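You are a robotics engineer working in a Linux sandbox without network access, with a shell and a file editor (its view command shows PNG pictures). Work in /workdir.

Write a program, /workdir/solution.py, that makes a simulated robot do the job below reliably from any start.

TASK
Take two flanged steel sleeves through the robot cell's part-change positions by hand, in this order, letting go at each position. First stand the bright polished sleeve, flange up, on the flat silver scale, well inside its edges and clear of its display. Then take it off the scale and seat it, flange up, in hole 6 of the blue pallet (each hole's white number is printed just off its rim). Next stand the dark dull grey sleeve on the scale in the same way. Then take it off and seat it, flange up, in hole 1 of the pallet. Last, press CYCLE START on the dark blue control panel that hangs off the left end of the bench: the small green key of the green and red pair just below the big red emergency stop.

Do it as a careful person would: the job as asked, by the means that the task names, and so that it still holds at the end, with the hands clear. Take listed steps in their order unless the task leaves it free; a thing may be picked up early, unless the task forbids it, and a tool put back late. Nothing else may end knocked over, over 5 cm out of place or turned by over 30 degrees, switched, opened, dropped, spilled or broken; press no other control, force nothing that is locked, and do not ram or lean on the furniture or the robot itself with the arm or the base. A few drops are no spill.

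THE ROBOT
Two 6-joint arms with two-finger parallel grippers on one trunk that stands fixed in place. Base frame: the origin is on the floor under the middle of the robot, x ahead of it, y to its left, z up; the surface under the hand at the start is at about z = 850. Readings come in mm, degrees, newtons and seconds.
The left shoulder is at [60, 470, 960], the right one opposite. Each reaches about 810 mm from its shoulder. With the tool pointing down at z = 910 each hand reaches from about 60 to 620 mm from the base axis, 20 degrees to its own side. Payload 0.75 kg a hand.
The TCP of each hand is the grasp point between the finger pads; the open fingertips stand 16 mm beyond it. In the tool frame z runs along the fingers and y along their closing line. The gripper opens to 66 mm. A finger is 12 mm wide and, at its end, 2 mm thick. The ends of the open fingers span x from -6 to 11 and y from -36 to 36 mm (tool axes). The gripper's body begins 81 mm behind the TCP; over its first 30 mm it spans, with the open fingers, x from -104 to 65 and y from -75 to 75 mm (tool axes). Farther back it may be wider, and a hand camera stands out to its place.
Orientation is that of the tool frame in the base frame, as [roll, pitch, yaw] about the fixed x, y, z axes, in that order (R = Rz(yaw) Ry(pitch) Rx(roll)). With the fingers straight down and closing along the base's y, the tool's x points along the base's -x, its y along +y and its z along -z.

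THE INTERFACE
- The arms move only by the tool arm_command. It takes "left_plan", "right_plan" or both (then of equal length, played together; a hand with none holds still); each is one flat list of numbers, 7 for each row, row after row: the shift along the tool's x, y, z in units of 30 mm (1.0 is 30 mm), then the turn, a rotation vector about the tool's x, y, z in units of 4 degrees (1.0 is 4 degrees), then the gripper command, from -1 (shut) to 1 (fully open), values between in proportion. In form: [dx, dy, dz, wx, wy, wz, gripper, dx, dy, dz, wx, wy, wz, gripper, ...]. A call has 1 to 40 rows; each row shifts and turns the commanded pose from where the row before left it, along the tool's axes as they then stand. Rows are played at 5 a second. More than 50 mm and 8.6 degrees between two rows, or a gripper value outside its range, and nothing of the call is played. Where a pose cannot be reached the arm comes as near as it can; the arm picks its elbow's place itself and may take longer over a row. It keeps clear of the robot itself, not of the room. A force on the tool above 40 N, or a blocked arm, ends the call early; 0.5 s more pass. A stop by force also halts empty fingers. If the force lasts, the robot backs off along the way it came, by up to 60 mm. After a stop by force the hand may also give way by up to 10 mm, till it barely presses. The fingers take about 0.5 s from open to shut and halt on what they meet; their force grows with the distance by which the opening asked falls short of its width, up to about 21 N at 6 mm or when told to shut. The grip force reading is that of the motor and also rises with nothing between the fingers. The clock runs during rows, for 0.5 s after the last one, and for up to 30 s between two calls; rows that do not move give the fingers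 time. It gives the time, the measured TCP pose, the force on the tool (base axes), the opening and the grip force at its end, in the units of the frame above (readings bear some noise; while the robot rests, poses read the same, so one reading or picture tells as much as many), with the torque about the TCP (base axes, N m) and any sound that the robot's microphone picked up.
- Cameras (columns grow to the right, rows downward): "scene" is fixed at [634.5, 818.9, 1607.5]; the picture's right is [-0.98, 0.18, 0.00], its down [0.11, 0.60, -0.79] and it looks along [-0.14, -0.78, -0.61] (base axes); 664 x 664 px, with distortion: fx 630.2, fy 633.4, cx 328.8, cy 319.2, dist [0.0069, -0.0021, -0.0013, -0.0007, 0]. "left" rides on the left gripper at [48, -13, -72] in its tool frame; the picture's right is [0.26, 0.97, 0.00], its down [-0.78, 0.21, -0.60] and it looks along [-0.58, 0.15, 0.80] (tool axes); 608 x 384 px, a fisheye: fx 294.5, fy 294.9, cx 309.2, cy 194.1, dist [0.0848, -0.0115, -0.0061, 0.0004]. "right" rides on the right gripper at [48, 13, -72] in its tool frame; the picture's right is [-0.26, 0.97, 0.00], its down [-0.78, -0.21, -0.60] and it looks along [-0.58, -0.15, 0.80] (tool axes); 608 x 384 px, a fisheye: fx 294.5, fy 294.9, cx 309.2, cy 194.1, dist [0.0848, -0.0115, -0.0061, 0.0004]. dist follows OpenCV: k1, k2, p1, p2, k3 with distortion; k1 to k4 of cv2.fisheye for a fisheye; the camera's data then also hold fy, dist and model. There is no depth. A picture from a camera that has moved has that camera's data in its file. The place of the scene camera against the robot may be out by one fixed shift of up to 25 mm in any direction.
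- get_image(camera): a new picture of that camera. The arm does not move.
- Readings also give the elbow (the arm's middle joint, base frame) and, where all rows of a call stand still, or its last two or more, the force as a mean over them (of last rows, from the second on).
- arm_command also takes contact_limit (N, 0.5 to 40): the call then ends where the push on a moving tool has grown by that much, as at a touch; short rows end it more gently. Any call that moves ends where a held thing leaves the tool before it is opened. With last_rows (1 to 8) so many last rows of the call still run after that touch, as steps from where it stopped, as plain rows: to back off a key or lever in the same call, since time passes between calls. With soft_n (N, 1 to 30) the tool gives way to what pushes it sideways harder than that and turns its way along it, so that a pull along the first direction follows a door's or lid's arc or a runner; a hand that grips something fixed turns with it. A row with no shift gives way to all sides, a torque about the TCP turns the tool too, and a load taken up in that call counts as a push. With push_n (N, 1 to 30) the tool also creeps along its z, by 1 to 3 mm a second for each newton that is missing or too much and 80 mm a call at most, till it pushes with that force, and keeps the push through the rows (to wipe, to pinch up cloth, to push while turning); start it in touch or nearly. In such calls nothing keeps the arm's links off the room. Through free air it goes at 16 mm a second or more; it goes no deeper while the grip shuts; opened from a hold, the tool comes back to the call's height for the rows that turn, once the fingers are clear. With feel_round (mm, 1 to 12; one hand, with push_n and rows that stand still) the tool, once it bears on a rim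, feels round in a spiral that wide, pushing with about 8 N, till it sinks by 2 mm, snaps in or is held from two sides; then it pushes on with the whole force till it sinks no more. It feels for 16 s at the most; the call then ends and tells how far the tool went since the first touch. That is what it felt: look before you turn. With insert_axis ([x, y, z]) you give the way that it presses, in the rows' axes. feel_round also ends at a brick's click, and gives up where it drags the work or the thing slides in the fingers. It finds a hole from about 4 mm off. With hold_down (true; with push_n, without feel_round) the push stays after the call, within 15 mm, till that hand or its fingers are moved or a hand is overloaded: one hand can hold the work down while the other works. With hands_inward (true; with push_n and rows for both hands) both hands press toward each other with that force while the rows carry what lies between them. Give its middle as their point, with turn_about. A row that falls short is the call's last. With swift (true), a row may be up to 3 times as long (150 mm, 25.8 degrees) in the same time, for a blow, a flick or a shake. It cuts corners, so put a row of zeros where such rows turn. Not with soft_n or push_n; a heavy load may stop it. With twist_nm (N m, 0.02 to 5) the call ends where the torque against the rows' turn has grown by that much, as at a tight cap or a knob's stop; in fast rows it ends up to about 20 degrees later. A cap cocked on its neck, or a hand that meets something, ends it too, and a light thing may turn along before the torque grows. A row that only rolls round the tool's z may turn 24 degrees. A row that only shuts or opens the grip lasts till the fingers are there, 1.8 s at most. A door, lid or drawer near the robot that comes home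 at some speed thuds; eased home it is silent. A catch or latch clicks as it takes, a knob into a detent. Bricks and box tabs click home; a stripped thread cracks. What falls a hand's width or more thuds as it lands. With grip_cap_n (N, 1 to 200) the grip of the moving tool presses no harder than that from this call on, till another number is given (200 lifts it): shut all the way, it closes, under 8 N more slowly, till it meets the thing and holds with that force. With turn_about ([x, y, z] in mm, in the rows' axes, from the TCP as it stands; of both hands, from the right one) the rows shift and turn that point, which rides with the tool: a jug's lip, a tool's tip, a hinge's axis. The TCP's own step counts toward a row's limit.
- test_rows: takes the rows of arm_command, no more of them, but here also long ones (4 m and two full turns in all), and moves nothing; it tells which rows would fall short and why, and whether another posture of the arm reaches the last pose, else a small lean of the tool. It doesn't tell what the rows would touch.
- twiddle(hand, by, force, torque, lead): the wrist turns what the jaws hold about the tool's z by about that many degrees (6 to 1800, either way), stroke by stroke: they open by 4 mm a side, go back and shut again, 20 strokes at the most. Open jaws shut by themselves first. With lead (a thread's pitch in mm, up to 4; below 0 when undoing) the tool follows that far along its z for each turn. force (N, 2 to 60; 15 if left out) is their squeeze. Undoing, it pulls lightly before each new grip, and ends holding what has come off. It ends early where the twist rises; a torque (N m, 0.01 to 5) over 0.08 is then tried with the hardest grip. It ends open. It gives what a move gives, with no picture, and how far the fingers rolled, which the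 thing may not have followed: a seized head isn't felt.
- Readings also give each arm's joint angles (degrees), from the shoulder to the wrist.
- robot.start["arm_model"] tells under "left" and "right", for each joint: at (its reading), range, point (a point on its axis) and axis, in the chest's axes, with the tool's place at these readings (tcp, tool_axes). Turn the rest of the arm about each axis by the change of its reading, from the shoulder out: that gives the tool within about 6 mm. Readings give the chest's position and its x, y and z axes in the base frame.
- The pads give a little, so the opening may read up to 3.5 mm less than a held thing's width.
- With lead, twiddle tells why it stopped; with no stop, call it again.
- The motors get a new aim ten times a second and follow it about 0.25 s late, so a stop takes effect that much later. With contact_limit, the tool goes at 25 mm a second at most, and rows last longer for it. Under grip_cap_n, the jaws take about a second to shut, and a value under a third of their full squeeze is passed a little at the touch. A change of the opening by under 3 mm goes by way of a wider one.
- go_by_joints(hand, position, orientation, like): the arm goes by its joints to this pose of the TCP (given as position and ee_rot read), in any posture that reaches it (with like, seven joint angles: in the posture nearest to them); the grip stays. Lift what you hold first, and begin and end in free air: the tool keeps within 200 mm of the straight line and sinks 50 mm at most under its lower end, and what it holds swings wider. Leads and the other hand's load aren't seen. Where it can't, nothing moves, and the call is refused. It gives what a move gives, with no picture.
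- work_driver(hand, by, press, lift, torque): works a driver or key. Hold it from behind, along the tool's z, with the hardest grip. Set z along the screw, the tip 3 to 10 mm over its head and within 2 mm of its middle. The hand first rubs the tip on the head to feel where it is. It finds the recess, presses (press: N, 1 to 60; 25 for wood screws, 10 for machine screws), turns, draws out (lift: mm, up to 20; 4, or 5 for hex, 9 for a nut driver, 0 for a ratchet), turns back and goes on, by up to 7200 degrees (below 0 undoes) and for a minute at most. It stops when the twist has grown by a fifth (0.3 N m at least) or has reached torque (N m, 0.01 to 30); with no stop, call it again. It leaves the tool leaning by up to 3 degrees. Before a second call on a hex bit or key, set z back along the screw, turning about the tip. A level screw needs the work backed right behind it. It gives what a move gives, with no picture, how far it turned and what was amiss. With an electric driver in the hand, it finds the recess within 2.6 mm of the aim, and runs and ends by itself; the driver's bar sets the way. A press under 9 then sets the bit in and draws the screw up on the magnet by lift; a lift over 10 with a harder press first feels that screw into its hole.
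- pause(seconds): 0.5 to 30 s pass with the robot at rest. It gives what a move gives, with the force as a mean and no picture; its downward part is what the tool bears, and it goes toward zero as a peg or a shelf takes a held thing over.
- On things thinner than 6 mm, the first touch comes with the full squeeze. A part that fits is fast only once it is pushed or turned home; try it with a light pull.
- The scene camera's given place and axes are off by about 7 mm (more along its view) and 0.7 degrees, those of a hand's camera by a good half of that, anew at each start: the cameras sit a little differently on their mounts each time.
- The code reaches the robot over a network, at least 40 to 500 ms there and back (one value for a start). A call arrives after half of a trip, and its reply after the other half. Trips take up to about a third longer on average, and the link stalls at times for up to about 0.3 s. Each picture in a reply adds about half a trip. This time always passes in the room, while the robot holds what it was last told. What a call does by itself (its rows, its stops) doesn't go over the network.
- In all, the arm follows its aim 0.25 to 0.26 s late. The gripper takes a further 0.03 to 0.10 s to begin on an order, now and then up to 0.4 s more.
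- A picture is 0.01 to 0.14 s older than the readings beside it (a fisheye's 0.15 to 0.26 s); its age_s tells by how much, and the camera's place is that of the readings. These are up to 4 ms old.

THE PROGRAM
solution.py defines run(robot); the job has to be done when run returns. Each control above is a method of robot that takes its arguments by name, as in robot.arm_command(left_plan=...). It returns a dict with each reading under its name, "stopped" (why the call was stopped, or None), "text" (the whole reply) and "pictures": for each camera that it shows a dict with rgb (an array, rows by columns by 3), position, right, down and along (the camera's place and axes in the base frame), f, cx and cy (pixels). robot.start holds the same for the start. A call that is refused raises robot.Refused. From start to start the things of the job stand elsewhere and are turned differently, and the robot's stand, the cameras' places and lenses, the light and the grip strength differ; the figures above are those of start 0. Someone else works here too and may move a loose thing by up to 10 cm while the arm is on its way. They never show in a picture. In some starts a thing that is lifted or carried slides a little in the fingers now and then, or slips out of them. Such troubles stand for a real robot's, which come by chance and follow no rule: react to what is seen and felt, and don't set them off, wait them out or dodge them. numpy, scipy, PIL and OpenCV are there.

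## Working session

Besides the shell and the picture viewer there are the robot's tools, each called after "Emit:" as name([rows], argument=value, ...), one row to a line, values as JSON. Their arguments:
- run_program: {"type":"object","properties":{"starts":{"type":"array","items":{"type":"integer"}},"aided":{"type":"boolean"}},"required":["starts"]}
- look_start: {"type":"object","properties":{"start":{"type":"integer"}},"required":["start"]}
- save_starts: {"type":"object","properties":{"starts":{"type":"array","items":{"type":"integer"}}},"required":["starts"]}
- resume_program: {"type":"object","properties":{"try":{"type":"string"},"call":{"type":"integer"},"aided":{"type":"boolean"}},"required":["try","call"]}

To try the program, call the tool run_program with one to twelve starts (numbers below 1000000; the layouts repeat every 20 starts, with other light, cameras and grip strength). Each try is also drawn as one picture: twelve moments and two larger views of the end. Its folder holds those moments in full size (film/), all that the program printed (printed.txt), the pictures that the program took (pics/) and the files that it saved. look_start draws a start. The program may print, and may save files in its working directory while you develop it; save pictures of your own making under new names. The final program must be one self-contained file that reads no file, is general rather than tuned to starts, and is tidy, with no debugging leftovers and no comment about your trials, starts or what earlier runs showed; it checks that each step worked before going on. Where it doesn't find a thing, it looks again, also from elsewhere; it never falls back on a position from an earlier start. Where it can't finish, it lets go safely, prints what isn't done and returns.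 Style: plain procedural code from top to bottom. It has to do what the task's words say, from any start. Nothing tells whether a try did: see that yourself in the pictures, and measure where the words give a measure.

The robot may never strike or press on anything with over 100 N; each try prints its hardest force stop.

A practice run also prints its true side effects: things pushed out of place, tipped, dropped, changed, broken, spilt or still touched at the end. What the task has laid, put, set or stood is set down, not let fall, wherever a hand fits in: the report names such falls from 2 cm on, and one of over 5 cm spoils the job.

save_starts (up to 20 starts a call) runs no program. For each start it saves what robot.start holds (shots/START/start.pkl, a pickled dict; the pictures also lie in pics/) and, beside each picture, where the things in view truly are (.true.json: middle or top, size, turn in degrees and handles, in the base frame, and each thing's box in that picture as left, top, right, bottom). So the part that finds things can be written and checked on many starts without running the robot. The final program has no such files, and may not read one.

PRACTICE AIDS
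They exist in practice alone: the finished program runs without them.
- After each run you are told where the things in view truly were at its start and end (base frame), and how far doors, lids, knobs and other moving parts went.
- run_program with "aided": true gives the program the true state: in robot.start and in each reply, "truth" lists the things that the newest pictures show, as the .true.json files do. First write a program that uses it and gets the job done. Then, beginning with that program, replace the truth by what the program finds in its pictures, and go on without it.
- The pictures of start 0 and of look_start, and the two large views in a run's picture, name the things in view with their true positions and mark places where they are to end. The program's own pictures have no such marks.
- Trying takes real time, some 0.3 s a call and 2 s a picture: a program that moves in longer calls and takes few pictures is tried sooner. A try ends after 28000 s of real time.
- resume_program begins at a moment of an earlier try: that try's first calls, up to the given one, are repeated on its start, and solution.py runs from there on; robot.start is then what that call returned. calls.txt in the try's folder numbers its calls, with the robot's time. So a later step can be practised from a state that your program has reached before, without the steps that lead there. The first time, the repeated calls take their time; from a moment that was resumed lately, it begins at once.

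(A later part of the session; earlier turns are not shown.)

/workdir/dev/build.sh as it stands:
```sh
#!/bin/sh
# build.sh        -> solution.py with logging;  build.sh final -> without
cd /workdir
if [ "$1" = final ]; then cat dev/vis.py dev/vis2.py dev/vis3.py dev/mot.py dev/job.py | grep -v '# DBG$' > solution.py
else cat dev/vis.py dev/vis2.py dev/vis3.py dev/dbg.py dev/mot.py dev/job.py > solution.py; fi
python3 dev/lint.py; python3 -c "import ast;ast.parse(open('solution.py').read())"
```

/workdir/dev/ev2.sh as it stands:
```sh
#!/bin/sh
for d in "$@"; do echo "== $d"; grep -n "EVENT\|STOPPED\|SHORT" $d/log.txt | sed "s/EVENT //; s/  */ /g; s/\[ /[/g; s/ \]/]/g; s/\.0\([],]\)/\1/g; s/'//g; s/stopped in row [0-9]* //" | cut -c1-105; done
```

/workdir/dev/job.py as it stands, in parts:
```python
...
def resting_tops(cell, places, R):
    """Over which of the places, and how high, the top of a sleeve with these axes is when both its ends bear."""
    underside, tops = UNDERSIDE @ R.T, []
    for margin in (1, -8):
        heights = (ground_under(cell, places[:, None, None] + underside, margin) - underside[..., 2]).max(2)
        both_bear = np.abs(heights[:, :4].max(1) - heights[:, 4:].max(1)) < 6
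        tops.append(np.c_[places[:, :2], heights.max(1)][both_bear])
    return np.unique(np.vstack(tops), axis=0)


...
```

```bash
cd /workdir && sh dev/ev2.sh runs/047_start380; grep -n "grasp off\|opening\|NOT settled\|SOUND" runs/047_start380/log.txt | cut -c1-120; sh dev/build.sh final; awk 'length>120' solution.py; grep -n "dbg\|DBG\|open(" solution.py | head; cp dev/{vis,vis2,vis3,mot,job}.py solution.py dev/v10/; diff dev/v9/solution.py solution.py | grep '^>' 
```

```text
== runs/047_start380
28:fallen [left, (38, 132), 312] 102.65 [536.7 164.2 847.9] 41.56 179.45
50:laying 116.47 225
53:held by side [332.4 61.6 975.6] [78.9 -33.7 -32.1] sh 0.71 n 155 match 1.307
67: true [(p, [362, 86, 904], 75), (d, [627, 99, 881], 0)] tool tilt 56.47 open 30.80
68:placed True
94:fallen [left, (6, 36), 12] 9.88 [337.1 69.5 910.5] -138.24 75.77
132: true [(p, [353, 77, 911], 0), (d, [627, 99, 881], 0)] tool tilt 36.89 open 56.70
133:placed True
38:grasp off [-1.2  0.6  0.4] reach 519.24
39:opening 31.00
104:grasp off [-0.1  0.3 -0.3] reach 502.99
105:opening 56.70
> FULL_OPENING = 66.0
>         c = finger_corners(side, FULL_OPENING)
>     shoulder = np.add(start["arm_model"][hand]["point"][1], start["chest position"])
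>     arm = dict(robot=robot, hand=hand, twist=np.eye(3), shift=np.zeros(3), grip=1.0, held=None,
>                held_width=2 * FLANGE_RADIUS, parked=True, limit=ARM_LIMIT, shoulder=shoulder)
> FIXTURE_LEFT, FIXTURE_HEIGHT, FIXTURE_RISE = -85.0, 120.0, 0.4
> # How far below a sleeve's top the fingers take it.
> BY_FLANGE, BY_BODY = FLANGE_THICKNESS / 2, 33.0
> def grasp_pose(top, R, axis=UP, depth=BY_FLANGE):
>     return top - depth * axis - R @ GRASP_POINT
> 
> 
> def sleeve_width(depth):
>     return 2 * np.interp(depth, *PROFILE)
>     return -6 < arm["opening"] - arm["held_width"] < 2
> def close_on(arm, top, axes, R, depth=BY_FLANGE):
>     off = (grasp_pose(top, R, axes[:, 2], depth) - arm["p"]) @ R
>         arm["held_width"] = sleeve_width(depth)
> # A hold is a depth and an angle between the fingers and a sleeve's axis. With the first of these a fallen sleeve can
> # be stood up, with the others only laid down elsewhere and another way round.
> ERECTING_HOLDS = [(BY_FLANGE, tilt) for tilt in range(28, 45, 4)]
> TURNING_HOLDS = [(depth, tilt) for depth, least in ((BY_FLANGE, 52), (BY_BODY, 84)) for tilt in range(least, 125, 8)]
> TURNING_HOLDS += [(BY_BODY + 5, 132)]
> # Points on a finger of the shut hand and on the front of the gripper's body, in the tool's frame.
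> FINGER_POINTS = np.linspace((4, 3, 16), (16, 15, -20), 4)
> GRIPPER_POINTS = np.array([[x, y, -81] for x in (65, 10, -45, -104) for y in (-75, -25, 25, 75)])
>     underside, tops = UNDERSIDE @ R.T, []
>     for margin in (1, -8):
>         heights = (ground_under(cell, places[:, None, None] + underside, margin) - underside[..., 2]).max(2)
>         both_bear = np.abs(heights[:, :4].max(1) - heights[:, 4:].max(1)) < 6
>         tops.append(np.c_[places[:, :2], heights.max(1)][both_bear])
>     return np.unique(np.vstack(tops), axis=0)
>     """How a sleeve may lie, lean on an edge, stand upside down or lean in a hole near a place.
> 
>     The poses come as groups of tops, each with its axes."""
>     tiles = [place + middle + level_grid(22, 4) for middle in level_grid(48, 48)]
>     poses = [(resting_tops(cell, tile, R), R) for tile in tiles for R in leans]
>     poses += [(np.c_[tile[:, :2], ground_under(cell, tile, 0)], turn([0, 180, 0])) for tile in tiles]
> def opening_for(depth):
>     return min(FULL_OPENING, sleeve_width(depth) + 12)
> 
> 
> def picking_pose(fallen, hold, roll):
>     """The tool's pose for a hold on a fallen sleeve, rolled about the sleeve's axis."""
>     (depth, tilt), axis = hold, fallen["R"][:, 2]
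>     return grasp_pose(fallen["p"], R, axis, depth), R
> def picking_cost(cell, arm, name, fallen, hold, roll):
>     (depth, tilt), (p, R) = hold, picking_pose(fallen, hold, roll)
>     finger = FINGER_POINTS + [0, opening_for(depth) / 2, 0]
>     room = headroom(cell, name, np.vstack([finger, finger * [1, -1, 1], GRIPPER_POINTS]) @ R.T + p)
>     cost += abs(tilt - 36) if hold in ERECTING_HOLDS else 29 + depth + 0.2 * tilt
>     return cost + 30 * cell["picks"].count((arm["hand"], depth, hold in ERECTING_HOLDS))
> def easiest_pick(cell, name, fallen, hands, holds):
>     """Cost, hand, hold and roll of the easiest way to pick up a fallen sleeve."""
>     return min((picking_cost(cell, cell["arms"][hand], name, fallen, hold, roll), hand, hold, roll)
>                for hand in hands for hold in holds for roll in range(0, 360, 6))
>     """The pose of a fallen sleeve that a hand can get at, with the hand, hold and roll for that; or None."""
>             cost, *picking = easiest_pick(cell, name, fallen, SIDE, ERECTING_HOLDS + TURNING_HOLDS)
> def grasp_fallen(arm, fallen, hold, roll):
>     """Takes hold of a fallen sleeve. Tells whether it is held."""
>     p, R = picking_pose(fallen, hold, roll)
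>         if seen is not None:
>             fallen, R = seen, turn(np.degrees(np.cross(fallen["R"][:, 2], seen["R"][:, 2]))) @ R
>             p = grasp_pose(fallen["p"], R, fallen["R"][:, 2], hold[0])
>         if not back:
>             set_grip(arm, 2 * opening_for(hold[0]) / FULL_OPENING - 1)
>     return close_on(arm, fallen["p"], fallen["R"], R, hold[0])
> def laying_pose(cell, arm, name, spot, hold):
>         cost, _, _, roll = easiest_pick(cell, name, lying, [arm["hand"]], [hold])
>             cost += easiest_pick(cell, name, lying, SIDE, ERECTING_HOLDS)[0]
>         plans.append((cost, picking_pose(lying, hold, roll)))
> def lay_down(cell, arm, name, place, spot, hold):
>     pose = laying_pose(cell, arm, name, spot, hold)
> def rescue(cell, name, fallen, hand, hold, roll):
>     if grasp_fallen(arm, fallen, hold, roll):
>             if hold in ERECTING_HOLDS:
>                 placed = lay_down(cell, arm, name, place, spot, hold)
>     cell["picks"].append((hand, hold[0], hold in ERECTING_HOLDS))
```

```bash
cd /workdir && python3 - <<'E'
s=open('dev/job.py').read()
def rep(a,b,n=1):
    global s
    assert s.count(a)==n,(a,s.count(a))
    s=s.replace(a,b)
rep('''is when both its ends bear."""
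''','''is when both its ends bear.

    Near the rim of the pallet or scale it may rest on the edge or lie against the side, hence the two margins."""
''')
rep('''only laid down elsewhere and another way round.
''','''only laid down elsewhere and another way round. The last suits one that is upside down.
''')
open('dev/job.py','w').write(s)
E
sh dev/build.sh final; awk 'length>120' solution.py; grep -c "dbg\|DBG" solution.py; cp dev/{vis,vis2,vis3,mot,job}.py solution.py dev/v10/; python3 -c "import solution"
```

```text
0
```

Emit:
run_program(starts=[5044,5045,5046,5047,5048,5049,5050,5051,5052,5053,5054,5055])

```text
start 5044: the program ran to its end; ended at 592 s after 340 calls; force stops 0; side effects: none; picture: runs/048_start5044/film.png
truly, at the start (base frame, mm): polished sleeve middle [412.0, 131.0, 881.0], turned -147.0 degrees; bench scale pan top [368.0, -262.0, 868.0], turned -90.0 degrees; pallet nest 6 top [300.0, -110.0, 858.0], turned -90.0 degrees; dull sleeve middle [491.0, 14.0, 881.0], turned -54.0 degrees; pallet nest 1 top [380.0, 46.0, 858.0], turned -90.0 degrees; cycle start key middle [780.0, 374.0, 1118.0], slid to -0.0 (shut 0.0, open 2.0); bench scale tare button middle [264.0, -317.0, 869.0], slid to -0.0 (shut 0.0, open 2.0); path clear button middle [540.0, -488.0, 916.0], slid to -0.0 (shut 0.0, open 4.0); path selector middle [555.0, -435.0, 919.0], turned to 40.0 degrees (shut 0.0, open 120.0); fixture key middle [487.0, -240.0, 941.0], turned -90.0 degrees; touch pad five middle [535.0, -340.0, 911.0], slid to -0.0 (shut 0.0, open 5.0); bench scale middle [350.0, -262.0, 859.0], turned -90.0 degrees; fixture key switch middle [501.0, -240.0, 941.0], turned to -0.0 degrees (shut 0.0, open 90.0); plain spare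 fixture key middle [471.0, -240.0, 909.0], turned to 0.0 degrees (shut 0.0, open 80.0); touch pad six middle [655.0, -360.0, 991.0], slid to -0.0 (shut 0.0, open 5.0); touch pad three middle [585.0, -240.0, 961.0], slid to -0.0 (shut 0.0, open 5.0)
truly, at the end (base frame, mm): polished sleeve middle [300.0, -109.0, 889.0], turned -166.0 degrees; bench scale pan top [368.0, -262.0, 868.0], turned -90.0 degrees; pallet nest 6 top [300.0, -110.0, 858.0], turned -90.0 degrees; dull sleeve middle [382.0, 48.0, 889.0], turned -68.0 degrees; pallet nest 1 top [380.0, 46.0, 858.0], turned -90.0 degrees; cycle start key middle [780.0, 374.0, 1118.0], slid to -0.0 (shut 0.0, open 2.0); bench scale tare button middle [264.0, -317.0, 869.0], slid to -0.0 (shut 0.0, open 2.0); path clear button middle [540.0, -488.0, 916.0], slid to -0.0 (shut 0.0, open 4.0); path selector middle [555.0, -435.0, 919.0], turned to 40.0 degrees (shut 0.0, open 120.0); fixture key middle [487.0, -240.0, 941.0], turned -90.0 degrees; bench scale middle [350.0, -262.0, 859.0], turned -90.0 degrees; touch pad five middle [535.0, -340.0, 911.0], slid to -0.0 (shut 0.0, open 5.0); fixture key switch middle [501.0, -240.0, 941.0], turned to -0.0 degrees (shut 0.0, open 90.0); plain spare fixture key middle [471.0, -240.0, 909.0], turned to 0.0 degrees (shut 0.0, open 80.0); touch pad six middle [655.0, -360.0, 991.0], slid to -0.0 (shut 0.0, open 5.0); touch pad three middle [585.0, -240.0, 961.0], slid to -0.0 (shut 0.0, open 5.0)
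truly, parts that move: cycle start key slides from 0 (shut) to 2 (open) mm: -0 at the start, -0 to 1.6 on the way, -0 at the end; bench scale tare button slides from 0 (shut) to 2 (open) mm: -0 at the start, -0 to -0 on the way, -0 at the end; path clear button slides from 0 (shut) to 4 (open) mm: -0 at the start, -0 to -0 on the way, -0 at the end; path selector turns from 0 (shut) to 120 (open) degrees: 40 at the start, 40 to 40 on the way, 40 at the end; touch pad five slides from 0 (shut) to 5 (open) mm: -0 at the start, -0 to -0 on the way, -0 at the end; fixture key switch turns from 0 (shut) to 90 (open) degrees: -0 at the start, -0 to -0 on the way, -0 at the end; plain spare fixture key turns from 0 (shut) to 80 (open) degrees: 0 at the start, 0 to 0 on the way, 0 at the end; touch pad six slides from 0 (shut) to 5 (open) mm: -0 at the start, -0 to -0 on the way, -0 at the end

start 5045: the program ran to its end; ended at 561 s after 379 calls; force stops 0; side effects: none; picture: runs/048_start5045/film.png
truly, at the start (base frame, mm): polished sleeve middle [534.0, 178.0, 881.0], turned -166.0 degrees; bench scale pan top [418.0, -195.0, 868.0], turned -90.0 degrees; pallet nest 6 top [350.0, -43.0, 858.0], turned -90.0 degrees; dull sleeve middle [616.0, 57.0, 881.0], turned 88.0 degrees; pallet nest 1 top [430.0, 113.0, 858.0], turned -90.0 degrees; cycle start key middle [830.0, 424.0, 1118.0], slid to -0.0 (shut 0.0, open 2.0); bench scale tare button middle [314.0, -250.0, 869.0], slid to -0.0 (shut 0.0, open 2.0); path clear button middle [590.0, -438.0, 916.0], slid to -0.0 (shut 0.0, open 4.0); path selector middle [605.0, -385.0, 919.0], turned to 40.0 degrees (shut 0.0, open 120.0); bench scale middle [400.0, -195.0, 859.0], turned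 -90.0 degrees; touch pad five middle [585.0, -290.0, 911.0], slid to -0.0 (shut 0.0, open 5.0); fixture key middle [537.0, -190.0, 941.0], turned -90.0 degrees; fixture key ring middle [521.0, -190.0, 930.0], turned to 0.0 degrees (shut 0.0, open 360.0); fixture key switch middle [551.0, -190.0, 941.0], turned to -0.0 degrees (shut 0.0, open 90.0); plain spare fixture key middle [521.0, -190.0, 909.0], turned to 0.0 degrees (shut 0.0, open 80.0); parts pallet middle [390.0, 35.0, 865.0], turned -90.0 degrees
truly, at the end (base frame, mm): polished sleeve middle [351.0, -43.0, 889.0], turned 172.0 degrees; bench scale pan top [418.0, -195.0, 868.0], turned -90.0 degrees; pallet nest 6 top [350.0, -43.0, 858.0], turned -90.0 degrees; dull sleeve middle [431.0, 111.0, 889.0], turned 89.0 degrees; pallet nest 1 top [430.0, 113.0, 858.0], turned -90.0 degrees; cycle start key middle [830.0, 424.0, 1118.0], slid to -0.0 (shut 0.0, open 2.0); bench scale tare button middle [314.0, -250.0, 869.0], slid to -0.0 (shut 0.0, open 2.0); path clear button middle [590.0, -438.0, 916.0], slid to -0.0 (shut 0.0, open 4.0); path selector middle [605.0, -385.0, 919.0], turned to 40.0 degrees (shut 0.0, open 120.0); bench scale middle [400.0, -195.0, 859.0], turned -90.0 degrees; touch pad five middle [585.0, -290.0, 911.0], slid to -0.0 (shut 0.0, open 5.0); fixture key middle [537.0, -190.0, 941.0], turned -90.0 degrees; fixture key switch middle [551.0, -190.0, 941.0], turned to -0.0 degrees (shut 0.0, open 90.0); plain spare fixture key middle [521.0, -190.0, 909.0], turned to 0.0 degrees (shut 0.0, open 80.0)
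truly, parts that move: cycle start key slides from 0 (shut) to 2 (open) mm: -0 at the start, -0 to 1.6 on the way, -0 at the end; bench scale tare button slides from 0 (shut) to 2 (open) mm: -0 at the start, -0 to -0 on the way, -0 at the end; path clear button slides from 0 (shut) to 4 (open) mm: -0 at the start, -0 to -0 on the way, -0 at the end; path selector turns from 0 (shut) to 120 (open) degrees: 40 at the start, 40 to 40 on the way, 40 at the end; touch pad five slides from 0 (shut) to 5 (open) mm: -0 at the start, -0 to -0 on the way, -0 at the end; fixture key ring turns from 0 (shut) to 360 (open) degrees: 0 at the start, 0 to 0 on the way, 0 at the end; fixture key switch turns from 0 (shut) to 90 (open) degrees: -0 at the start, -0 to -0 on the way, -0 at the end; plain spare fixture key turns from 0 (shut) to 80 (open) degrees: 0 at the start, 0 to 0 on the way, 0 at the end

start 5046: the program ran to its end; ended at 497 s after 333 calls; force stops 1, the hardest at 40 N; side effects: none; picture: runs/048_start5046/film.png
truly, at the start (base frame, mm): polished sleeve middle [504.0, 175.0, 881.0], turned -140.0 degrees; bench scale pan top [418.0, -133.0, 868.0], turned -90.0 degrees; pallet nest 6 top [350.0, 19.0, 858.0], turned -90.0 degrees; dull sleeve middle [640.0, 67.0, 881.0], turned -180.0 degrees; pallet nest 1 top [430.0, 175.0, 858.0], turned -90.0 degrees; cycle start key middle [830.0, 374.0, 1118.0], slid to -0.0 (shut 0.0, open 2.0); path clear button middle [590.0, -488.0, 916.0], slid to -0.0 (shut 0.0, open 4.0); path selector middle [605.0, -435.0, 919.0], turned to 40.0 degrees (shut 0.0, open 120.0); fixture key middle [537.0, -240.0, 941.0], turned -90.0 degrees; touch pad five middle [585.0, -340.0, 911.0],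 slid to -0.0 (shut 0.0, open 5.0); parts pallet middle [390.0, 97.0, 865.0], turned -90.0 degrees; bench scale tare button middle [314.0, -188.0, 869.0], slid to -0.0 (shut 0.0, open 2.0); plain spare fixture key middle [521.0, -240.0, 909.0], turned to 0.0 degrees (shut 0.0, open 80.0)
truly, at the end (base frame, mm): polished sleeve middle [351.0, 21.0, 889.0], turned -156.0 degrees; bench scale pan top [418.0, -133.0, 868.0], turned -90.0 degrees; pallet nest 6 top [350.0, 19.0, 858.0], turned -90.0 degrees; dull sleeve middle [431.0, 173.0, 889.0], turned 167.0 degrees; pallet nest 1 top [430.0, 175.0, 858.0], turned -90.0 degrees; cycle start key middle [830.0, 374.0, 1118.0], slid to -0.0 (shut 0.0, open 2.0); path clear button middle [590.0, -488.0, 916.0], slid to -0.0 (shut 0.0, open 4.0); path selector middle [605.0, -435.0, 919.0], turned to 40.0 degrees (shut 0.0, open 120.0); fixture key middle [537.0, -240.0, 941.0], turned -90.0 degrees; touch pad five middle [585.0, -340.0, 911.0], slid to -0.0 (shut 0.0, open 5.0); bench scale tare button middle [314.0, -188.0, 869.0], slid to -0.0 (shut 0.0, open 2.0); plain spare fixture key middle [521.0, -240.0, 909.0], turned to 0.0 degrees (shut 0.0, open 80.0)
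truly, parts that move: cycle start key slides from 0 (shut) to 2 (open) mm: -0 at the start, -0 to 1.6 on the way, -0 at the end; path clear button slides from 0 (shut) to 4 (open) mm: -0 at the start, -0 to -0 on the way, -0 at the end; path selector turns from 0 (shut) to 120 (open) degrees: 40 at the start, 40 to 40 on the way, 40 at the end; touch pad five slides from 0 (shut) to 5 (open) mm: -0 at the start, -0 to -0 on the way, -0 at the end; bench scale tare button slides from 0 (shut) to 2 (open) mm: -0 at the start, -0 to -0 on the way, -0 at the end; plain spare fixture key turns from 0 (shut) to 80 (open) degrees: 0 at the start, 0 to 0 on the way, 0 at the end; touch pad one slides from 0 (shut) to 5 (open) mm: -0 at the start, -0 to -0 on the way, -0 at the end; touch pad three slides from 0 (shut) to 5 (open) mm: -0 at the start, -0 to -0 on the way, -0 at the end

start 5047: the program ran to its end; ended at 678 s after 452 calls; force stops 1, the hardest at 40 N; side effects: none; picture: runs/048_start5047/film.png
truly, at the start (base frame, mm): polished sleeve middle [510.0, 114.0, 881.0], turned -44.0 degrees; bench scale pan top [418.0, -209.0, 868.0], turned -90.0 degrees; pallet nest 6 top [350.0, -57.0, 858.0], turned -90.0 degrees; dull sleeve middle [606.0, 79.0, 881.0], turned -146.0 degrees; pallet nest 1 top [430.0, 99.0, 858.0], turned -90.0 degrees; cycle start key middle [830.0, 324.0, 1118.0], slid to -0.0 (shut 0.0, open 2.0); bench scale tare button middle [314.0, -264.0, 869.0], slid to -0.0 (shut 0.0, open 2.0); fixture key middle [537.0, -290.0, 941.0], turned -90.0 degrees; fixture key switch middle [551.0, -290.0, 941.0], turned to -0.0 degrees (shut 0.0, open 90.0); plain spare fixture key middle [521.0, -290.0, 909.0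], turned to 0.0 degrees (shut 0.0, open 80.0); path clear button middle [590.0, -538.0, 916.0], slid to -0.0 (shut 0.0, open 4.0); touch pad five middle [585.0, -390.0, 911.0], slid to -0.0 (shut 0.0, open 5.0); path selector middle [605.0, -485.0, 919.0], turned to 40.0 degrees (shut 0.0, open 120.0); bench scale middle [400.0, -209.0, 859.0], turned -90.0 degrees; touch pad three middle [635.0, -290.0, 961.0], slid to -0.0 (shut 0.0, open 5.0); touch pad six middle [705.0, -410.0, 991.0], slid to -0.0 (shut 0.0, open 5.0)
truly, at the end (base frame, mm): polished sleeve middle [352.0, -55.0, 889.0], turned -57.0 degrees; bench scale pan top [418.0, -209.0, 868.0], turned -90.0 degrees; pallet nest 6 top [350.0, -57.0, 858.0], turned -90.0 degrees; dull sleeve middle [432.0, 98.0, 889.0], turned -154.0 degrees; pallet nest 1 top [430.0, 99.0, 858.0], turned -90.0 degrees; cycle start key middle [830.0, 324.0, 1118.0], slid to -0.0 (shut 0.0, open 2.0); bench scale tare button middle [314.0, -264.0, 869.0], slid to -0.0 (shut 0.0, open 2.0); fixture key middle [537.0, -290.0, 941.0], turned -90.0 degrees; fixture key switch middle [551.0, -290.0, 941.0], turned to -0.0 degrees (shut 0.0, open 90.0); plain spare fixture key middle [521.0, -290.0, 909.0], turned to 0.0 degrees (shut 0.0, open 80.0); path clear button middle [590.0, -538.0, 916.0], slid to -0.0 (shut 0.0, open 4.0); touch pad five middle [585.0, -390.0, 911.0], slid to -0.0 (shut 0.0, open 5.0); path selector middle [605.0, -485.0, 919.0], turned to 40.0 degrees (shut 0.0, open 120.0); bench scale middle [400.0, -209.0, 859.0], turned -90.0 degrees; touch pad three middle [635.0, -290.0, 961.0], slid to -0.0 (shut 0.0, open 5.0); touch pad six middle [705.0, -410.0, 991.0], slid to -0.0 (shut 0.0, open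 5.0)
truly, parts that move: cycle start key slides from 0 (shut) to 2 (open) mm: -0 at the start, -0 to 1.1 on the way, -0 at the end; bench scale tare button slides from 0 (shut) to 2 (open) mm: -0 at the start, -0 to -0 on the way, -0 at the end; fixture key switch turns from 0 (shut) to 90 (open) degrees: -0 at the start, -0 to -0 on the way, -0 at the end; plain spare fixture key turns from 0 (shut) to 80 (open) degrees: 0 at the start, 0 to 0 on the way, 0 at the end; path clear button slides from 0 (shut) to 4 (open) mm: -0 at the start, -0 to -0 on the way, -0 at the end; touch pad five slides from 0 (shut) to 5 (open) mm: -0 at the start, -0 to -0 on the way, -0 at the end; path selector turns from 0 (shut) to 120 (open) degrees: 40 at the start, 40 to 40 on the way, 40 at the end; touch pad three slides from 0 (shut) to 5 (open) mm: -0 at the start, -0 to -0 on the way, -0 at the end

start 5048: the program ran to its end; ended at 691 s after 448 calls; force stops 0; side effects: none; picture: runs/048_start5048/film.png
truly, at the start (base frame, mm): polished sleeve middle [428.0, 177.0, 881.0], turned 76.0 degrees; bench scale pan top [418.0, -254.0, 868.0], turned -90.0 degrees; pallet nest 6 top [350.0, -102.0, 858.0], turned -90.0 degrees; dull sleeve middle [618.0, -24.0, 881.0], turned 148.0 degrees; pallet nest 1 top [430.0, 54.0, 858.0], turned -90.0 degrees; cycle start key middle [830.0, 374.0, 1118.0], slid to -0.0 (shut 0.0, open 2.0); bench scale tare button middle [314.0, -309.0, 869.0], slid to -0.0 (shut 0.0, open 2.0); path clear button middle [590.0, -488.0, 916.0], slid to -0.0 (shut 0.0, open 4.0); bench scale middle [400.0, -254.0, 859.0], turned -90.0 degrees; path selector middle [605.0, -435.0, 919.0], turned to 40.0 degrees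 (shut 0.0, open 120.0); fixture key middle [537.0, -240.0, 941.0], turned -90.0 degrees; touch pad five middle [585.0, -340.0, 911.0], slid to -0.0 (shut 0.0, open 5.0); plain spare fixture key middle [521.0, -240.0, 909.0], turned to 0.0 degrees (shut 0.0, open 80.0)
truly, at the end (base frame, mm): polished sleeve middle [349.0, -100.0, 889.0], turned 67.0 degrees; bench scale pan top [418.0, -254.0, 868.0], turned -90.0 degrees; pallet nest 6 top [350.0, -102.0, 858.0], turned -90.0 degrees; dull sleeve middle [431.0, 53.0, 889.0], turned 136.0 degrees; pallet nest 1 top [430.0, 54.0, 858.0], turned -90.0 degrees; cycle start key middle [830.0, 374.0, 1118.0], slid to -0.0 (shut 0.0, open 2.0); bench scale tare button middle [314.0, -309.0, 869.0], slid to -0.0 (shut 0.0, open 2.0); path clear button middle [590.0, -488.0, 916.0], slid to -0.0 (shut 0.0, open 4.0); bench scale middle [400.0, -254.0, 859.0], turned -90.0 degrees; path selector middle [605.0, -435.0, 919.0], turned to 40.0 degrees (shut 0.0, open 120.0); fixture key middle [537.0, -240.0, 941.0], turned -90.0 degrees; touch pad five middle [585.0, -340.0, 911.0], slid to -0.0 (shut 0.0, open 5.0); plain spare fixture key middle [521.0, -240.0, 909.0], turned to 0.0 degrees (shut 0.0, open 80.0); touch pad three middle [635.0, -240.0, 961.0], slid to -0.0 (shut 0.0, open 5.0); touch pad six middle [705.0, -360.0, 991.0], slid to -0.0 (shut 0.0, open 5.0)
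truly, parts that move: cycle start key slides from 0 (shut) to 2 (open) mm: -0 at the start, -0 to 1.6 on the way, -0 at the end; bench scale tare button slides from 0 (shut) to 2 (open) mm: -0 at the start, -0 to -0 on the way, -0 at the end; path clear button slides from 0 (shut) to 4 (open) mm: -0 at the start, -0 to -0 on the way, -0 at the end; path selector turns from 0 (shut) to 120 (open) degrees: 40 at the start, 40 to 40 on the way, 40 at the end; touch pad five slides from 0 (shut) to 5 (open) mm: -0 at the start, -0 to -0 on the way, -0 at the end; plain spare fixture key turns from 0 (shut) to 80 (open) degrees: 0 at the start, 0 to 0 on the way, 0 at the end; touch pad one slides from 0 (shut) to 5 (open) mm: -0 at the start, -0 to -0 on the way, -0 at the end; touch pad three slides from 0 (shut) to 5 (open) mm: -0 at the start, -0 to -0 on the way, -0 at the end

start 5049: the program ran to its end; ended at 439 s after 298 calls; force stops 1, the hardest at 40 N; side effects: none; picture: runs/048_start5049/film.png
truly, at the start (base frame, mm): polished sleeve middle [380.0, 174.0, 889.0], turned -90.0 degrees; bench scale pan top [368.0, -134.0, 868.0], turned -90.0 degrees; pallet nest 6 top [300.0, 18.0, 858.0], turned -90.0 degrees; dull sleeve middle [489.0, 110.0, 881.0], turned 146.0 degrees; pallet nest 1 top [380.0, 174.0, 858.0], turned -90.0 degrees; cycle start key middle [780.0, 374.0, 1118.0], slid to -0.0 (shut 0.0, open 2.0); path clear button middle [540.0, -488.0, 916.0], slid to -0.0 (shut 0.0, open 4.0); path selector middle [555.0, -435.0, 919.0], turned to 40.0 degrees (shut 0.0, open 120.0); fixture key middle [487.0, -240.0, 941.0], turned -90.0 degrees; touch pad five middle [535.0, -340.0, 911.0], slid to -0.0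 (shut 0.0, open 5.0); fixture key ring middle [471.0, -240.0, 930.0], turned to 0.0 degrees (shut 0.0, open 360.0); fixture key switch middle [501.0, -240.0, 941.0], turned to -0.0 degrees (shut 0.0, open 90.0); plain spare fixture key middle [471.0, -240.0, 909.0], turned to 0.0 degrees (shut 0.0, open 80.0); parts pallet middle [340.0, 96.0, 865.0], turned -90.0 degrees; bench scale tare button middle [264.0, -189.0, 869.0], slid to -0.0 (shut 0.0, open 2.0); touch pad six middle [655.0, -360.0, 991.0], slid to -0.0 (shut 0.0, open 5.0)
truly, at the end (base frame, mm): polished sleeve middle [298.0, 20.0, 889.0], turned -105.0 degrees; bench scale pan top [368.0, -134.0, 868.0], turned -90.0 degrees; pallet nest 6 top [300.0, 18.0, 858.0], turned -90.0 degrees; dull sleeve middle [381.0, 171.0, 889.0], turned 138.0 degrees; pallet nest 1 top [380.0, 174.0, 858.0], turned -90.0 degrees; cycle start key middle [780.0, 374.0, 1118.0], slid to -0.0 (shut 0.0, open 2.0); path clear button middle [540.0, -488.0, 916.0], slid to -0.0 (shut 0.0, open 4.0); path selector middle [555.0, -435.0, 919.0], turned to 40.0 degrees (shut 0.0, open 120.0); fixture key middle [487.0, -240.0, 941.0], turned -90.0 degrees; touch pad five middle [535.0, -340.0, 911.0], slid to -0.0 (shut 0.0, open 5.0); fixture key ring middle [471.0, -240.0, 930.0], turned to 0.0 degrees (shut 0.0, open 360.0); fixture key switch middle [501.0, -240.0, 941.0], turned to -0.0 degrees (shut 0.0, open 90.0); plain spare fixture key middle [471.0, -240.0, 909.0], turned to 0.0 degrees (shut 0.0, open 80.0); bench scale tare button middle [264.0, -189.0, 869.0], slid to -0.0 (shut 0.0, open 2.0); touch pad six middle [655.0, -360.0, 991.0], slid to -0.0 (shut 0.0, open 5.0); touch pad three middle [585.0, -240.0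, 961.0], slid to -0.0 (shut 0.0, open 5.0)
truly, parts that move: cycle start key slides from 0 (shut) to 2 (open) mm: -0 at the start, -0 to 1.6 on the way, -0 at the end; path clear button slides from 0 (shut) to 4 (open) mm: -0 at the start, -0 to -0 on the way, -0 at the end; path selector turns from 0 (shut) to 120 (open) degrees: 40 at the start, 40 to 40 on the way, 40 at the end; touch pad five slides from 0 (shut) to 5 (open) mm: -0 at the start, -0 to -0 on the way, -0 at the end; fixture key ring turns from 0 (shut) to 360 (open) degrees: 0 at the start, 0 to 0 on the way, 0 at the end; fixture key switch turns from 0 (shut) to 90 (open) degrees: -0 at the start, -0 to -0 on the way, -0 at the end; plain spare fixture key turns from 0 (shut) to 80 (open) degrees: 0 at the start, 0 to 0 on the way, 0 at the end; bench scale tare button slides from 0 (shut) to 2 (open) mm: -0 at the start, -0 to -0 on the way, -0 at the end

start 5050: the program ran to its end; ended at 769 s after 417 calls; force stops 1, the hardest at 41 N; side effects: none; picture: runs/048_start5050/film.png
truly, at the start (base frame, mm): polished sleeve middle [459.0, 156.0, 881.0], turned 42.0 degrees; bench scale pan top [356.0, -190.0, 868.0], turned -90.0 degrees; pallet nest 6 top [288.0, -38.0, 858.0], turned -90.0 degrees; dull sleeve middle [517.0, -32.0, 881.0], turned -154.0 degrees; pallet nest 1 top [368.0, 118.0, 858.0], turned -90.0 degrees; cycle start key middle [830.0, 374.0, 1118.0], slid to -0.0 (shut 0.0, open 2.0); bench scale tare button middle [252.0, -245.0, 869.0], slid to -0.0 (shut 0.0, open 2.0); path clear button middle [590.0, -488.0, 916.0], slid to -0.0 (shut 0.0, open 4.0); path selector middle [605.0, -435.0, 919.0], turned to 40.0 degrees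 (shut 0.0, open 120.0); fixture key middle [537.0, -240.0, 941.0], turned -90.0 degrees; touch pad five middle [585.0, -340.0, 911.0], slid to -0.0 (shut 0.0, open 5.0); plain spare fixture key middle [521.0, -240.0, 909.0], turned to 0.0 degrees (shut 0.0, open 80.0); bench scale middle [338.0, -190.0, 859.0], turned -90.0 degrees
truly, at the end (base frame, mm): polished sleeve middle [286.0, -36.0, 889.0], turned 9.0 degrees; bench scale pan top [356.0, -190.0, 868.0], turned -90.0 degrees; pallet nest 6 top [288.0, -38.0, 858.0], turned -90.0 degrees; dull sleeve middle [368.0, 118.0, 889.0], turned -156.0 degrees; pallet nest 1 top [368.0, 118.0, 858.0], turned -90.0 degrees; cycle start key middle [830.0, 374.0, 1118.0], slid to -0.0 (shut 0.0, open 2.0); bench scale tare button middle [252.0, -245.0, 869.0], slid to -0.0 (shut 0.0, open 2.0); path clear button middle [590.0, -488.0, 916.0], slid to -0.0 (shut 0.0, open 4.0); path selector middle [605.0, -435.0, 919.0], turned to 40.0 degrees (shut 0.0, open 120.0); fixture key middle [537.0, -240.0, 941.0], turned -90.0 degrees; touch pad five middle [585.0, -340.0, 911.0], slid to -0.0 (shut 0.0, open 5.0); plain spare fixture key middle [521.0, -240.0, 909.0], turned to 0.0 degrees (shut 0.0, open 80.0); bench scale middle [338.0, -190.0, 859.0], turned -90.0 degrees
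truly, parts that move: cycle start key slides from 0 (shut) to 2 (open) mm: -0 at the start, -0 to 1.7 on the way, -0 at the end; bench scale tare button slides from 0 (shut) to 2 (open) mm: -0 at the start, -0 to -0 on the way, -0 at the end; path clear button slides from 0 (shut) to 4 (open) mm: -0 at the start, -0 to -0 on the way, -0 at the end; path selector turns from 0 (shut) to 120 (open) degrees: 40 at the start, 40 to 40 on the way, 40 at the end; touch pad five slides from 0 (shut) to 5 (open) mm: -0 at the start, -0 to -0 on the way, -0 at the end; plain spare fixture key turns from 0 (shut) to 80 (open) degrees: 0 at the start, 0 to 0 on the way, 0 at the end; touch pad one slides from 0 (shut) to 5 (open) mm: -0 at the start, -0 to -0 on the way, -0 at the end; touch pad three slides from 0 (shut) to 5 (open) mm: -0 at the start, -0 to -0 on the way, -0 at the end

start 5051: the program ran to its end; ended at 1139 s after 564 calls; force stops 1, the hardest at 40 N; side effects: none; picture: runs/048_start5051/film.png
truly, at the start (base frame, mm): polished sleeve middle [498.0, 125.0, 881.0], turned -80.0 degrees; bench scale pan top [418.0, -175.0, 868.0], turned -90.0 degrees; pallet nest 6 top [350.0, -23.0, 858.0], turned -90.0 degrees; dull sleeve middle [633.0, 108.0, 881.0], turned 80.0 degrees; pallet nest 1 top [430.0, 133.0, 858.0], turned -90.0 degrees; fixture key middle [537.0, -290.0, 941.0], turned -90.0 degrees; fixture key ring middle [521.0, -290.0, 930.0], turned to 0.0 degrees (shut 0.0, open 360.0); bench scale tare button middle [314.0, -230.0, 869.0], slid to -0.0 (shut 0.0, open 2.0); fixture key switch middle [551.0, -290.0, 941.0], turned to -0.0 degrees (shut 0.0, open 90.0); plain spare fixture key middle [521.0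, -290.0, 909.0], turned to 0.0 degrees (shut 0.0, open 80.0); path clear button middle [590.0, -538.0, 916.0], slid to -0.0 (shut 0.0, open 4.0); touch pad five middle [585.0, -390.0, 911.0], slid to -0.0 (shut 0.0, open 5.0); path selector middle [605.0, -485.0, 919.0], turned to 40.0 degrees (shut 0.0, open 120.0); touch pad three middle [635.0, -290.0, 961.0], slid to -0.0 (shut 0.0, open 5.0); bench scale middle [400.0, -175.0, 859.0], turned -90.0 degrees; touch pad six middle [705.0, -410.0, 991.0], slid to -0.0 (shut 0.0, open 5.0)
truly, at the end (base frame, mm): polished sleeve middle [350.0, -21.0, 889.0], turned -97.0 degrees; bench scale pan top [418.0, -175.0, 868.0], turned -90.0 degrees; pallet nest 6 top [350.0, -23.0, 858.0], turned -90.0 degrees; dull sleeve middle [431.0, 130.0, 889.0], turned -53.0 degrees; pallet nest 1 top [430.0, 133.0, 858.0], turned -90.0 degrees; cycle start key middle [830.0, 324.0, 1118.0], slid to -0.0 (shut 0.0, open 2.0); fixture key middle [537.0, -290.0, 941.0], turned -90.0 degrees; fixture key ring middle [521.0, -290.0, 930.0], turned to 0.0 degrees (shut 0.0, open 360.0); bench scale tare button middle [314.0, -230.0, 869.0], slid to -0.0 (shut 0.0, open 2.0); fixture key switch middle [551.0, -290.0, 941.0], turned to -0.0 degrees (shut 0.0, open 90.0); plain spare fixture key middle [521.0, -290.0, 909.0], turned to 0.0 degrees (shut 0.0, open 80.0); path clear button middle [590.0, -538.0, 916.0], slid to -0.0 (shut 0.0, open 4.0); touch pad five middle [585.0, -390.0, 911.0], slid to -0.0 (shut 0.0, open 5.0); path selector middle [605.0, -485.0, 919.0], turned to 40.0 degrees (shut 0.0, open 120.0); touch pad three middle [635.0, -290.0, 961.0], slid to -0.0 (shut 0.0, open 5.0); bench scale middle [400.0, -175.0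, 859.0], turned -90.0 degrees
truly, parts that move: fixture key ring turns from 0 (shut) to 360 (open) degrees: 0 at the start, 0 to 0 on the way, 0 at the end; bench scale tare button slides from 0 (shut) to 2 (open) mm: -0 at the start, -0 to -0 on the way, -0 at the end; fixture key switch turns from 0 (shut) to 90 (open) degrees: -0 at the start, -0 to -0 on the way, -0 at the end; plain spare fixture key turns from 0 (shut) to 80 (open) degrees: 0 at the start, 0 to 0 on the way, 0 at the end; path clear button slides from 0 (shut) to 4 (open) mm: -0 at the start, -0 to -0 on the way, -0 at the end; touch pad five slides from 0 (shut) to 5 (open) mm: -0 at the start, -0 to -0 on the way, -0 at the end; path selector turns from 0 (shut) to 120 (open) degrees: 40 at the start, 40 to 40 on the way, 40 at the end; touch pad three slides from 0 (shut) to 5 (open) mm: -0 at the start, -0 to -0 on the way, -0 at the end

start 5052: the program ran to its end; ended at 589 s after 405 calls; force stops 0; side effects: none; picture: runs/048_start5052/film.png
truly, at the start (base frame, mm): polished sleeve middle [491.0, 180.0, 881.0], turned -90.0 degrees; bench scale pan top [368.0, -151.0, 868.0], turned -90.0 degrees; pallet nest 6 top [300.0, 1.0, 858.0], turned -90.0 degrees; dull sleeve middle [511.0, -51.0, 881.0], turned -80.0 degrees; pallet nest 1 top [380.0, 157.0, 858.0], turned -90.0 degrees; cycle start key middle [780.0, 374.0, 1118.0], slid to -0.0 (shut 0.0, open 2.0); path clear button middle [540.0, -488.0, 916.0], slid to -0.0 (shut 0.0, open 4.0); path selector middle [555.0, -435.0, 919.0], turned to 40.0 degrees (shut 0.0, open 120.0); fixture key middle [487.0, -240.0, 941.0], turned -90.0 degrees; touch pad five middle [535.0, -340.0,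 911.0], slid to -0.0 (shut 0.0, open 5.0); fixture key switch middle [501.0, -240.0, 941.0], turned to -0.0 degrees (shut 0.0, open 90.0); plain spare fixture key middle [471.0, -240.0, 909.0], turned to 0.0 degrees (shut 0.0, open 80.0); bench scale tare button middle [264.0, -206.0, 869.0], slid to -0.0 (shut 0.0, open 2.0); parts pallet middle [340.0, 79.0, 865.0], turned -90.0 degrees; touch pad six middle [655.0, -360.0, 991.0], slid to -0.0 (shut 0.0, open 5.0); touch pad three middle [585.0, -240.0, 961.0], slid to -0.0 (shut 0.0, open 5.0)
truly, at the end (base frame, mm): polished sleeve middle [300.0, 2.0, 889.0], turned -96.0 degrees; bench scale pan top [368.0, -151.0, 868.0], turned -90.0 degrees; pallet nest 6 top [300.0, 1.0, 858.0], turned -90.0 degrees; dull sleeve middle [383.0, 156.0, 889.0], turned -91.0 degrees; pallet nest 1 top [380.0, 157.0, 858.0], turned -90.0 degrees; cycle start key middle [780.0, 374.0, 1118.0], slid to -0.0 (shut 0.0, open 2.0); path clear button middle [540.0, -488.0, 916.0], slid to -0.0 (shut 0.0, open 4.0); path selector middle [555.0, -435.0, 919.0], turned to 40.0 degrees (shut 0.0, open 120.0); fixture key middle [487.0, -240.0, 941.0], turned -90.0 degrees; touch pad five middle [535.0, -340.0, 911.0], slid to -0.0 (shut 0.0, open 5.0); fixture key switch middle [501.0, -240.0, 941.0], turned to -0.0 degrees (shut 0.0, open 90.0); plain spare fixture key middle [471.0, -240.0, 909.0], turned to 0.0 degrees (shut 0.0, open 80.0); bench scale tare button middle [264.0, -206.0, 869.0], slid to -0.0 (shut 0.0, open 2.0); touch pad six middle [655.0, -360.0, 991.0], slid to -0.0 (shut 0.0, open 5.0); touch pad three middle [585.0, -240.0, 961.0], slid to -0.0 (shut 0.0, open 5.0); bench scale middle [350.0, -151.0, 859.0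], turned -90.0 degrees
truly, parts that move: cycle start key slides from 0 (shut) to 2 (open) mm: -0 at the start, -0 to 1.6 on the way, -0 at the end; path clear button slides from 0 (shut) to 4 (open) mm: -0 at the start, -0 to -0 on the way, -0 at the end; path selector turns from 0 (shut) to 120 (open) degrees: 40 at the start, 40 to 40 on the way, 40 at the end; touch pad five slides from 0 (shut) to 5 (open) mm: -0 at the start, -0 to -0 on the way, -0 at the end; fixture key switch turns from 0 (shut) to 90 (open) degrees: -0 at the start, -0 to -0 on the way, -0 at the end; plain spare fixture key turns from 0 (shut) to 80 (open) degrees: 0 at the start, 0 to 0 on the way, 0 at the end; bench scale tare button slides from 0 (shut) to 2 (open) mm: -0 at the start, -0 to -0 on the way, -0 at the end; touch pad six slides from 0 (shut) to 5 (open) mm: -0 at the start, -0 to -0 on the way, -0 at the end

start 5053: the program ran to its end; ended at 594 s after 386 calls; force stops 0; side effects: none; picture: runs/048_start5053/film.png
truly, at the start (base frame, mm): polished sleeve middle [451.0, 168.0, 881.0], turned -34.0 degrees; bench scale pan top [368.0, -149.0, 868.0], turned -90.0 degrees; pallet nest 6 top [300.0, 3.0, 858.0], turned -90.0 degrees; dull sleeve middle [504.0, 81.0, 881.0], turned -107.0 degrees; pallet nest 1 top [380.0, 159.0, 858.0], turned -90.0 degrees; cycle start key middle [780.0, 374.0, 1118.0], slid to -0.0 (shut 0.0, open 2.0); path clear button middle [540.0, -488.0, 916.0], slid to -0.0 (shut 0.0, open 4.0); path selector middle [555.0, -435.0, 919.0], turned to 40.0 degrees (shut 0.0, open 120.0); fixture key middle [487.0, -240.0, 941.0], turned -90.0 degrees; touch pad five middle [535.0, -340.0, 911.0], slid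 to -0.0 (shut 0.0, open 5.0); fixture key ring middle [471.0, -240.0, 930.0], turned to 0.0 degrees (shut 0.0, open 360.0); fixture key switch middle [501.0, -240.0, 941.0], turned to -0.0 degrees (shut 0.0, open 90.0); plain spare fixture key middle [471.0, -240.0, 909.0], turned to 0.0 degrees (shut 0.0, open 80.0); parts pallet middle [340.0, 81.0, 865.0], turned -90.0 degrees; bench scale tare button middle [264.0, -204.0, 869.0], slid to -0.0 (shut 0.0, open 2.0); touch pad six middle [655.0, -360.0, 991.0], slid to -0.0 (shut 0.0, open 5.0)
truly, at the end (base frame, mm): polished sleeve middle [299.0, 5.0, 889.0], turned -53.0 degrees; bench scale pan top [368.0, -149.0, 868.0], turned -90.0 degrees; pallet nest 6 top [300.0, 3.0, 858.0], turned -90.0 degrees; dull sleeve middle [380.0, 159.0, 889.0], turned -112.0 degrees; pallet nest 1 top [380.0, 159.0, 858.0], turned -90.0 degrees; cycle start key middle [780.0, 374.0, 1118.0], slid to -0.0 (shut 0.0, open 2.0); path clear button middle [540.0, -488.0, 916.0], slid to -0.0 (shut 0.0, open 4.0); path selector middle [555.0, -435.0, 919.0], turned to 40.0 degrees (shut 0.0, open 120.0); fixture key middle [487.0, -240.0, 941.0], turned -90.0 degrees; touch pad five middle [535.0, -340.0, 911.0], slid to -0.0 (shut 0.0, open 5.0); fixture key ring middle [471.0, -240.0, 930.0], turned to 0.0 degrees (shut 0.0, open 360.0); fixture key switch middle [501.0, -240.0, 941.0], turned to -0.0 degrees (shut 0.0, open 90.0); plain spare fixture key middle [471.0, -240.0, 909.0], turned to 0.0 degrees (shut 0.0, open 80.0); bench scale tare button middle [264.0, -204.0, 869.0], slid to -0.0 (shut 0.0, open 2.0); touch pad six middle [655.0, -360.0, 991.0], slid to -0.0 (shut 0.0, open 5.0); touch pad three middle [585.0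, -240.0, 961.0], slid to -0.0 (shut 0.0, open 5.0)
truly, parts that move: cycle start key slides from 0 (shut) to 2 (open) mm: -0 at the start, -0 to 1.6 on the way, -0 at the end; path clear button slides from 0 (shut) to 4 (open) mm: -0 at the start, -0 to -0 on the way, -0 at the end; path selector turns from 0 (shut) to 120 (open) degrees: 40 at the start, 40 to 40 on the way, 40 at the end; touch pad five slides from 0 (shut) to 5 (open) mm: -0 at the start, -0 to -0 on the way, -0 at the end; fixture key ring turns from 0 (shut) to 360 (open) degrees: 0 at the start, 0 to 0 on the way, 0 at the end; fixture key switch turns from 0 (shut) to 90 (open) degrees: -0 at the start, -0 to -0 on the way, -0 at the end; plain spare fixture key turns from 0 (shut) to 80 (open) degrees: 0 at the start, 0 to 0 on the way, 0 at the end; bench scale tare button slides from 0 (shut) to 2 (open) mm: -0 at the start, -0 to -0 on the way, -0 at the end

start 5054: the program ran to its end; ended at 527 s after 298 calls; force stops 0; side effects: none; picture: runs/048_start5054/film.png
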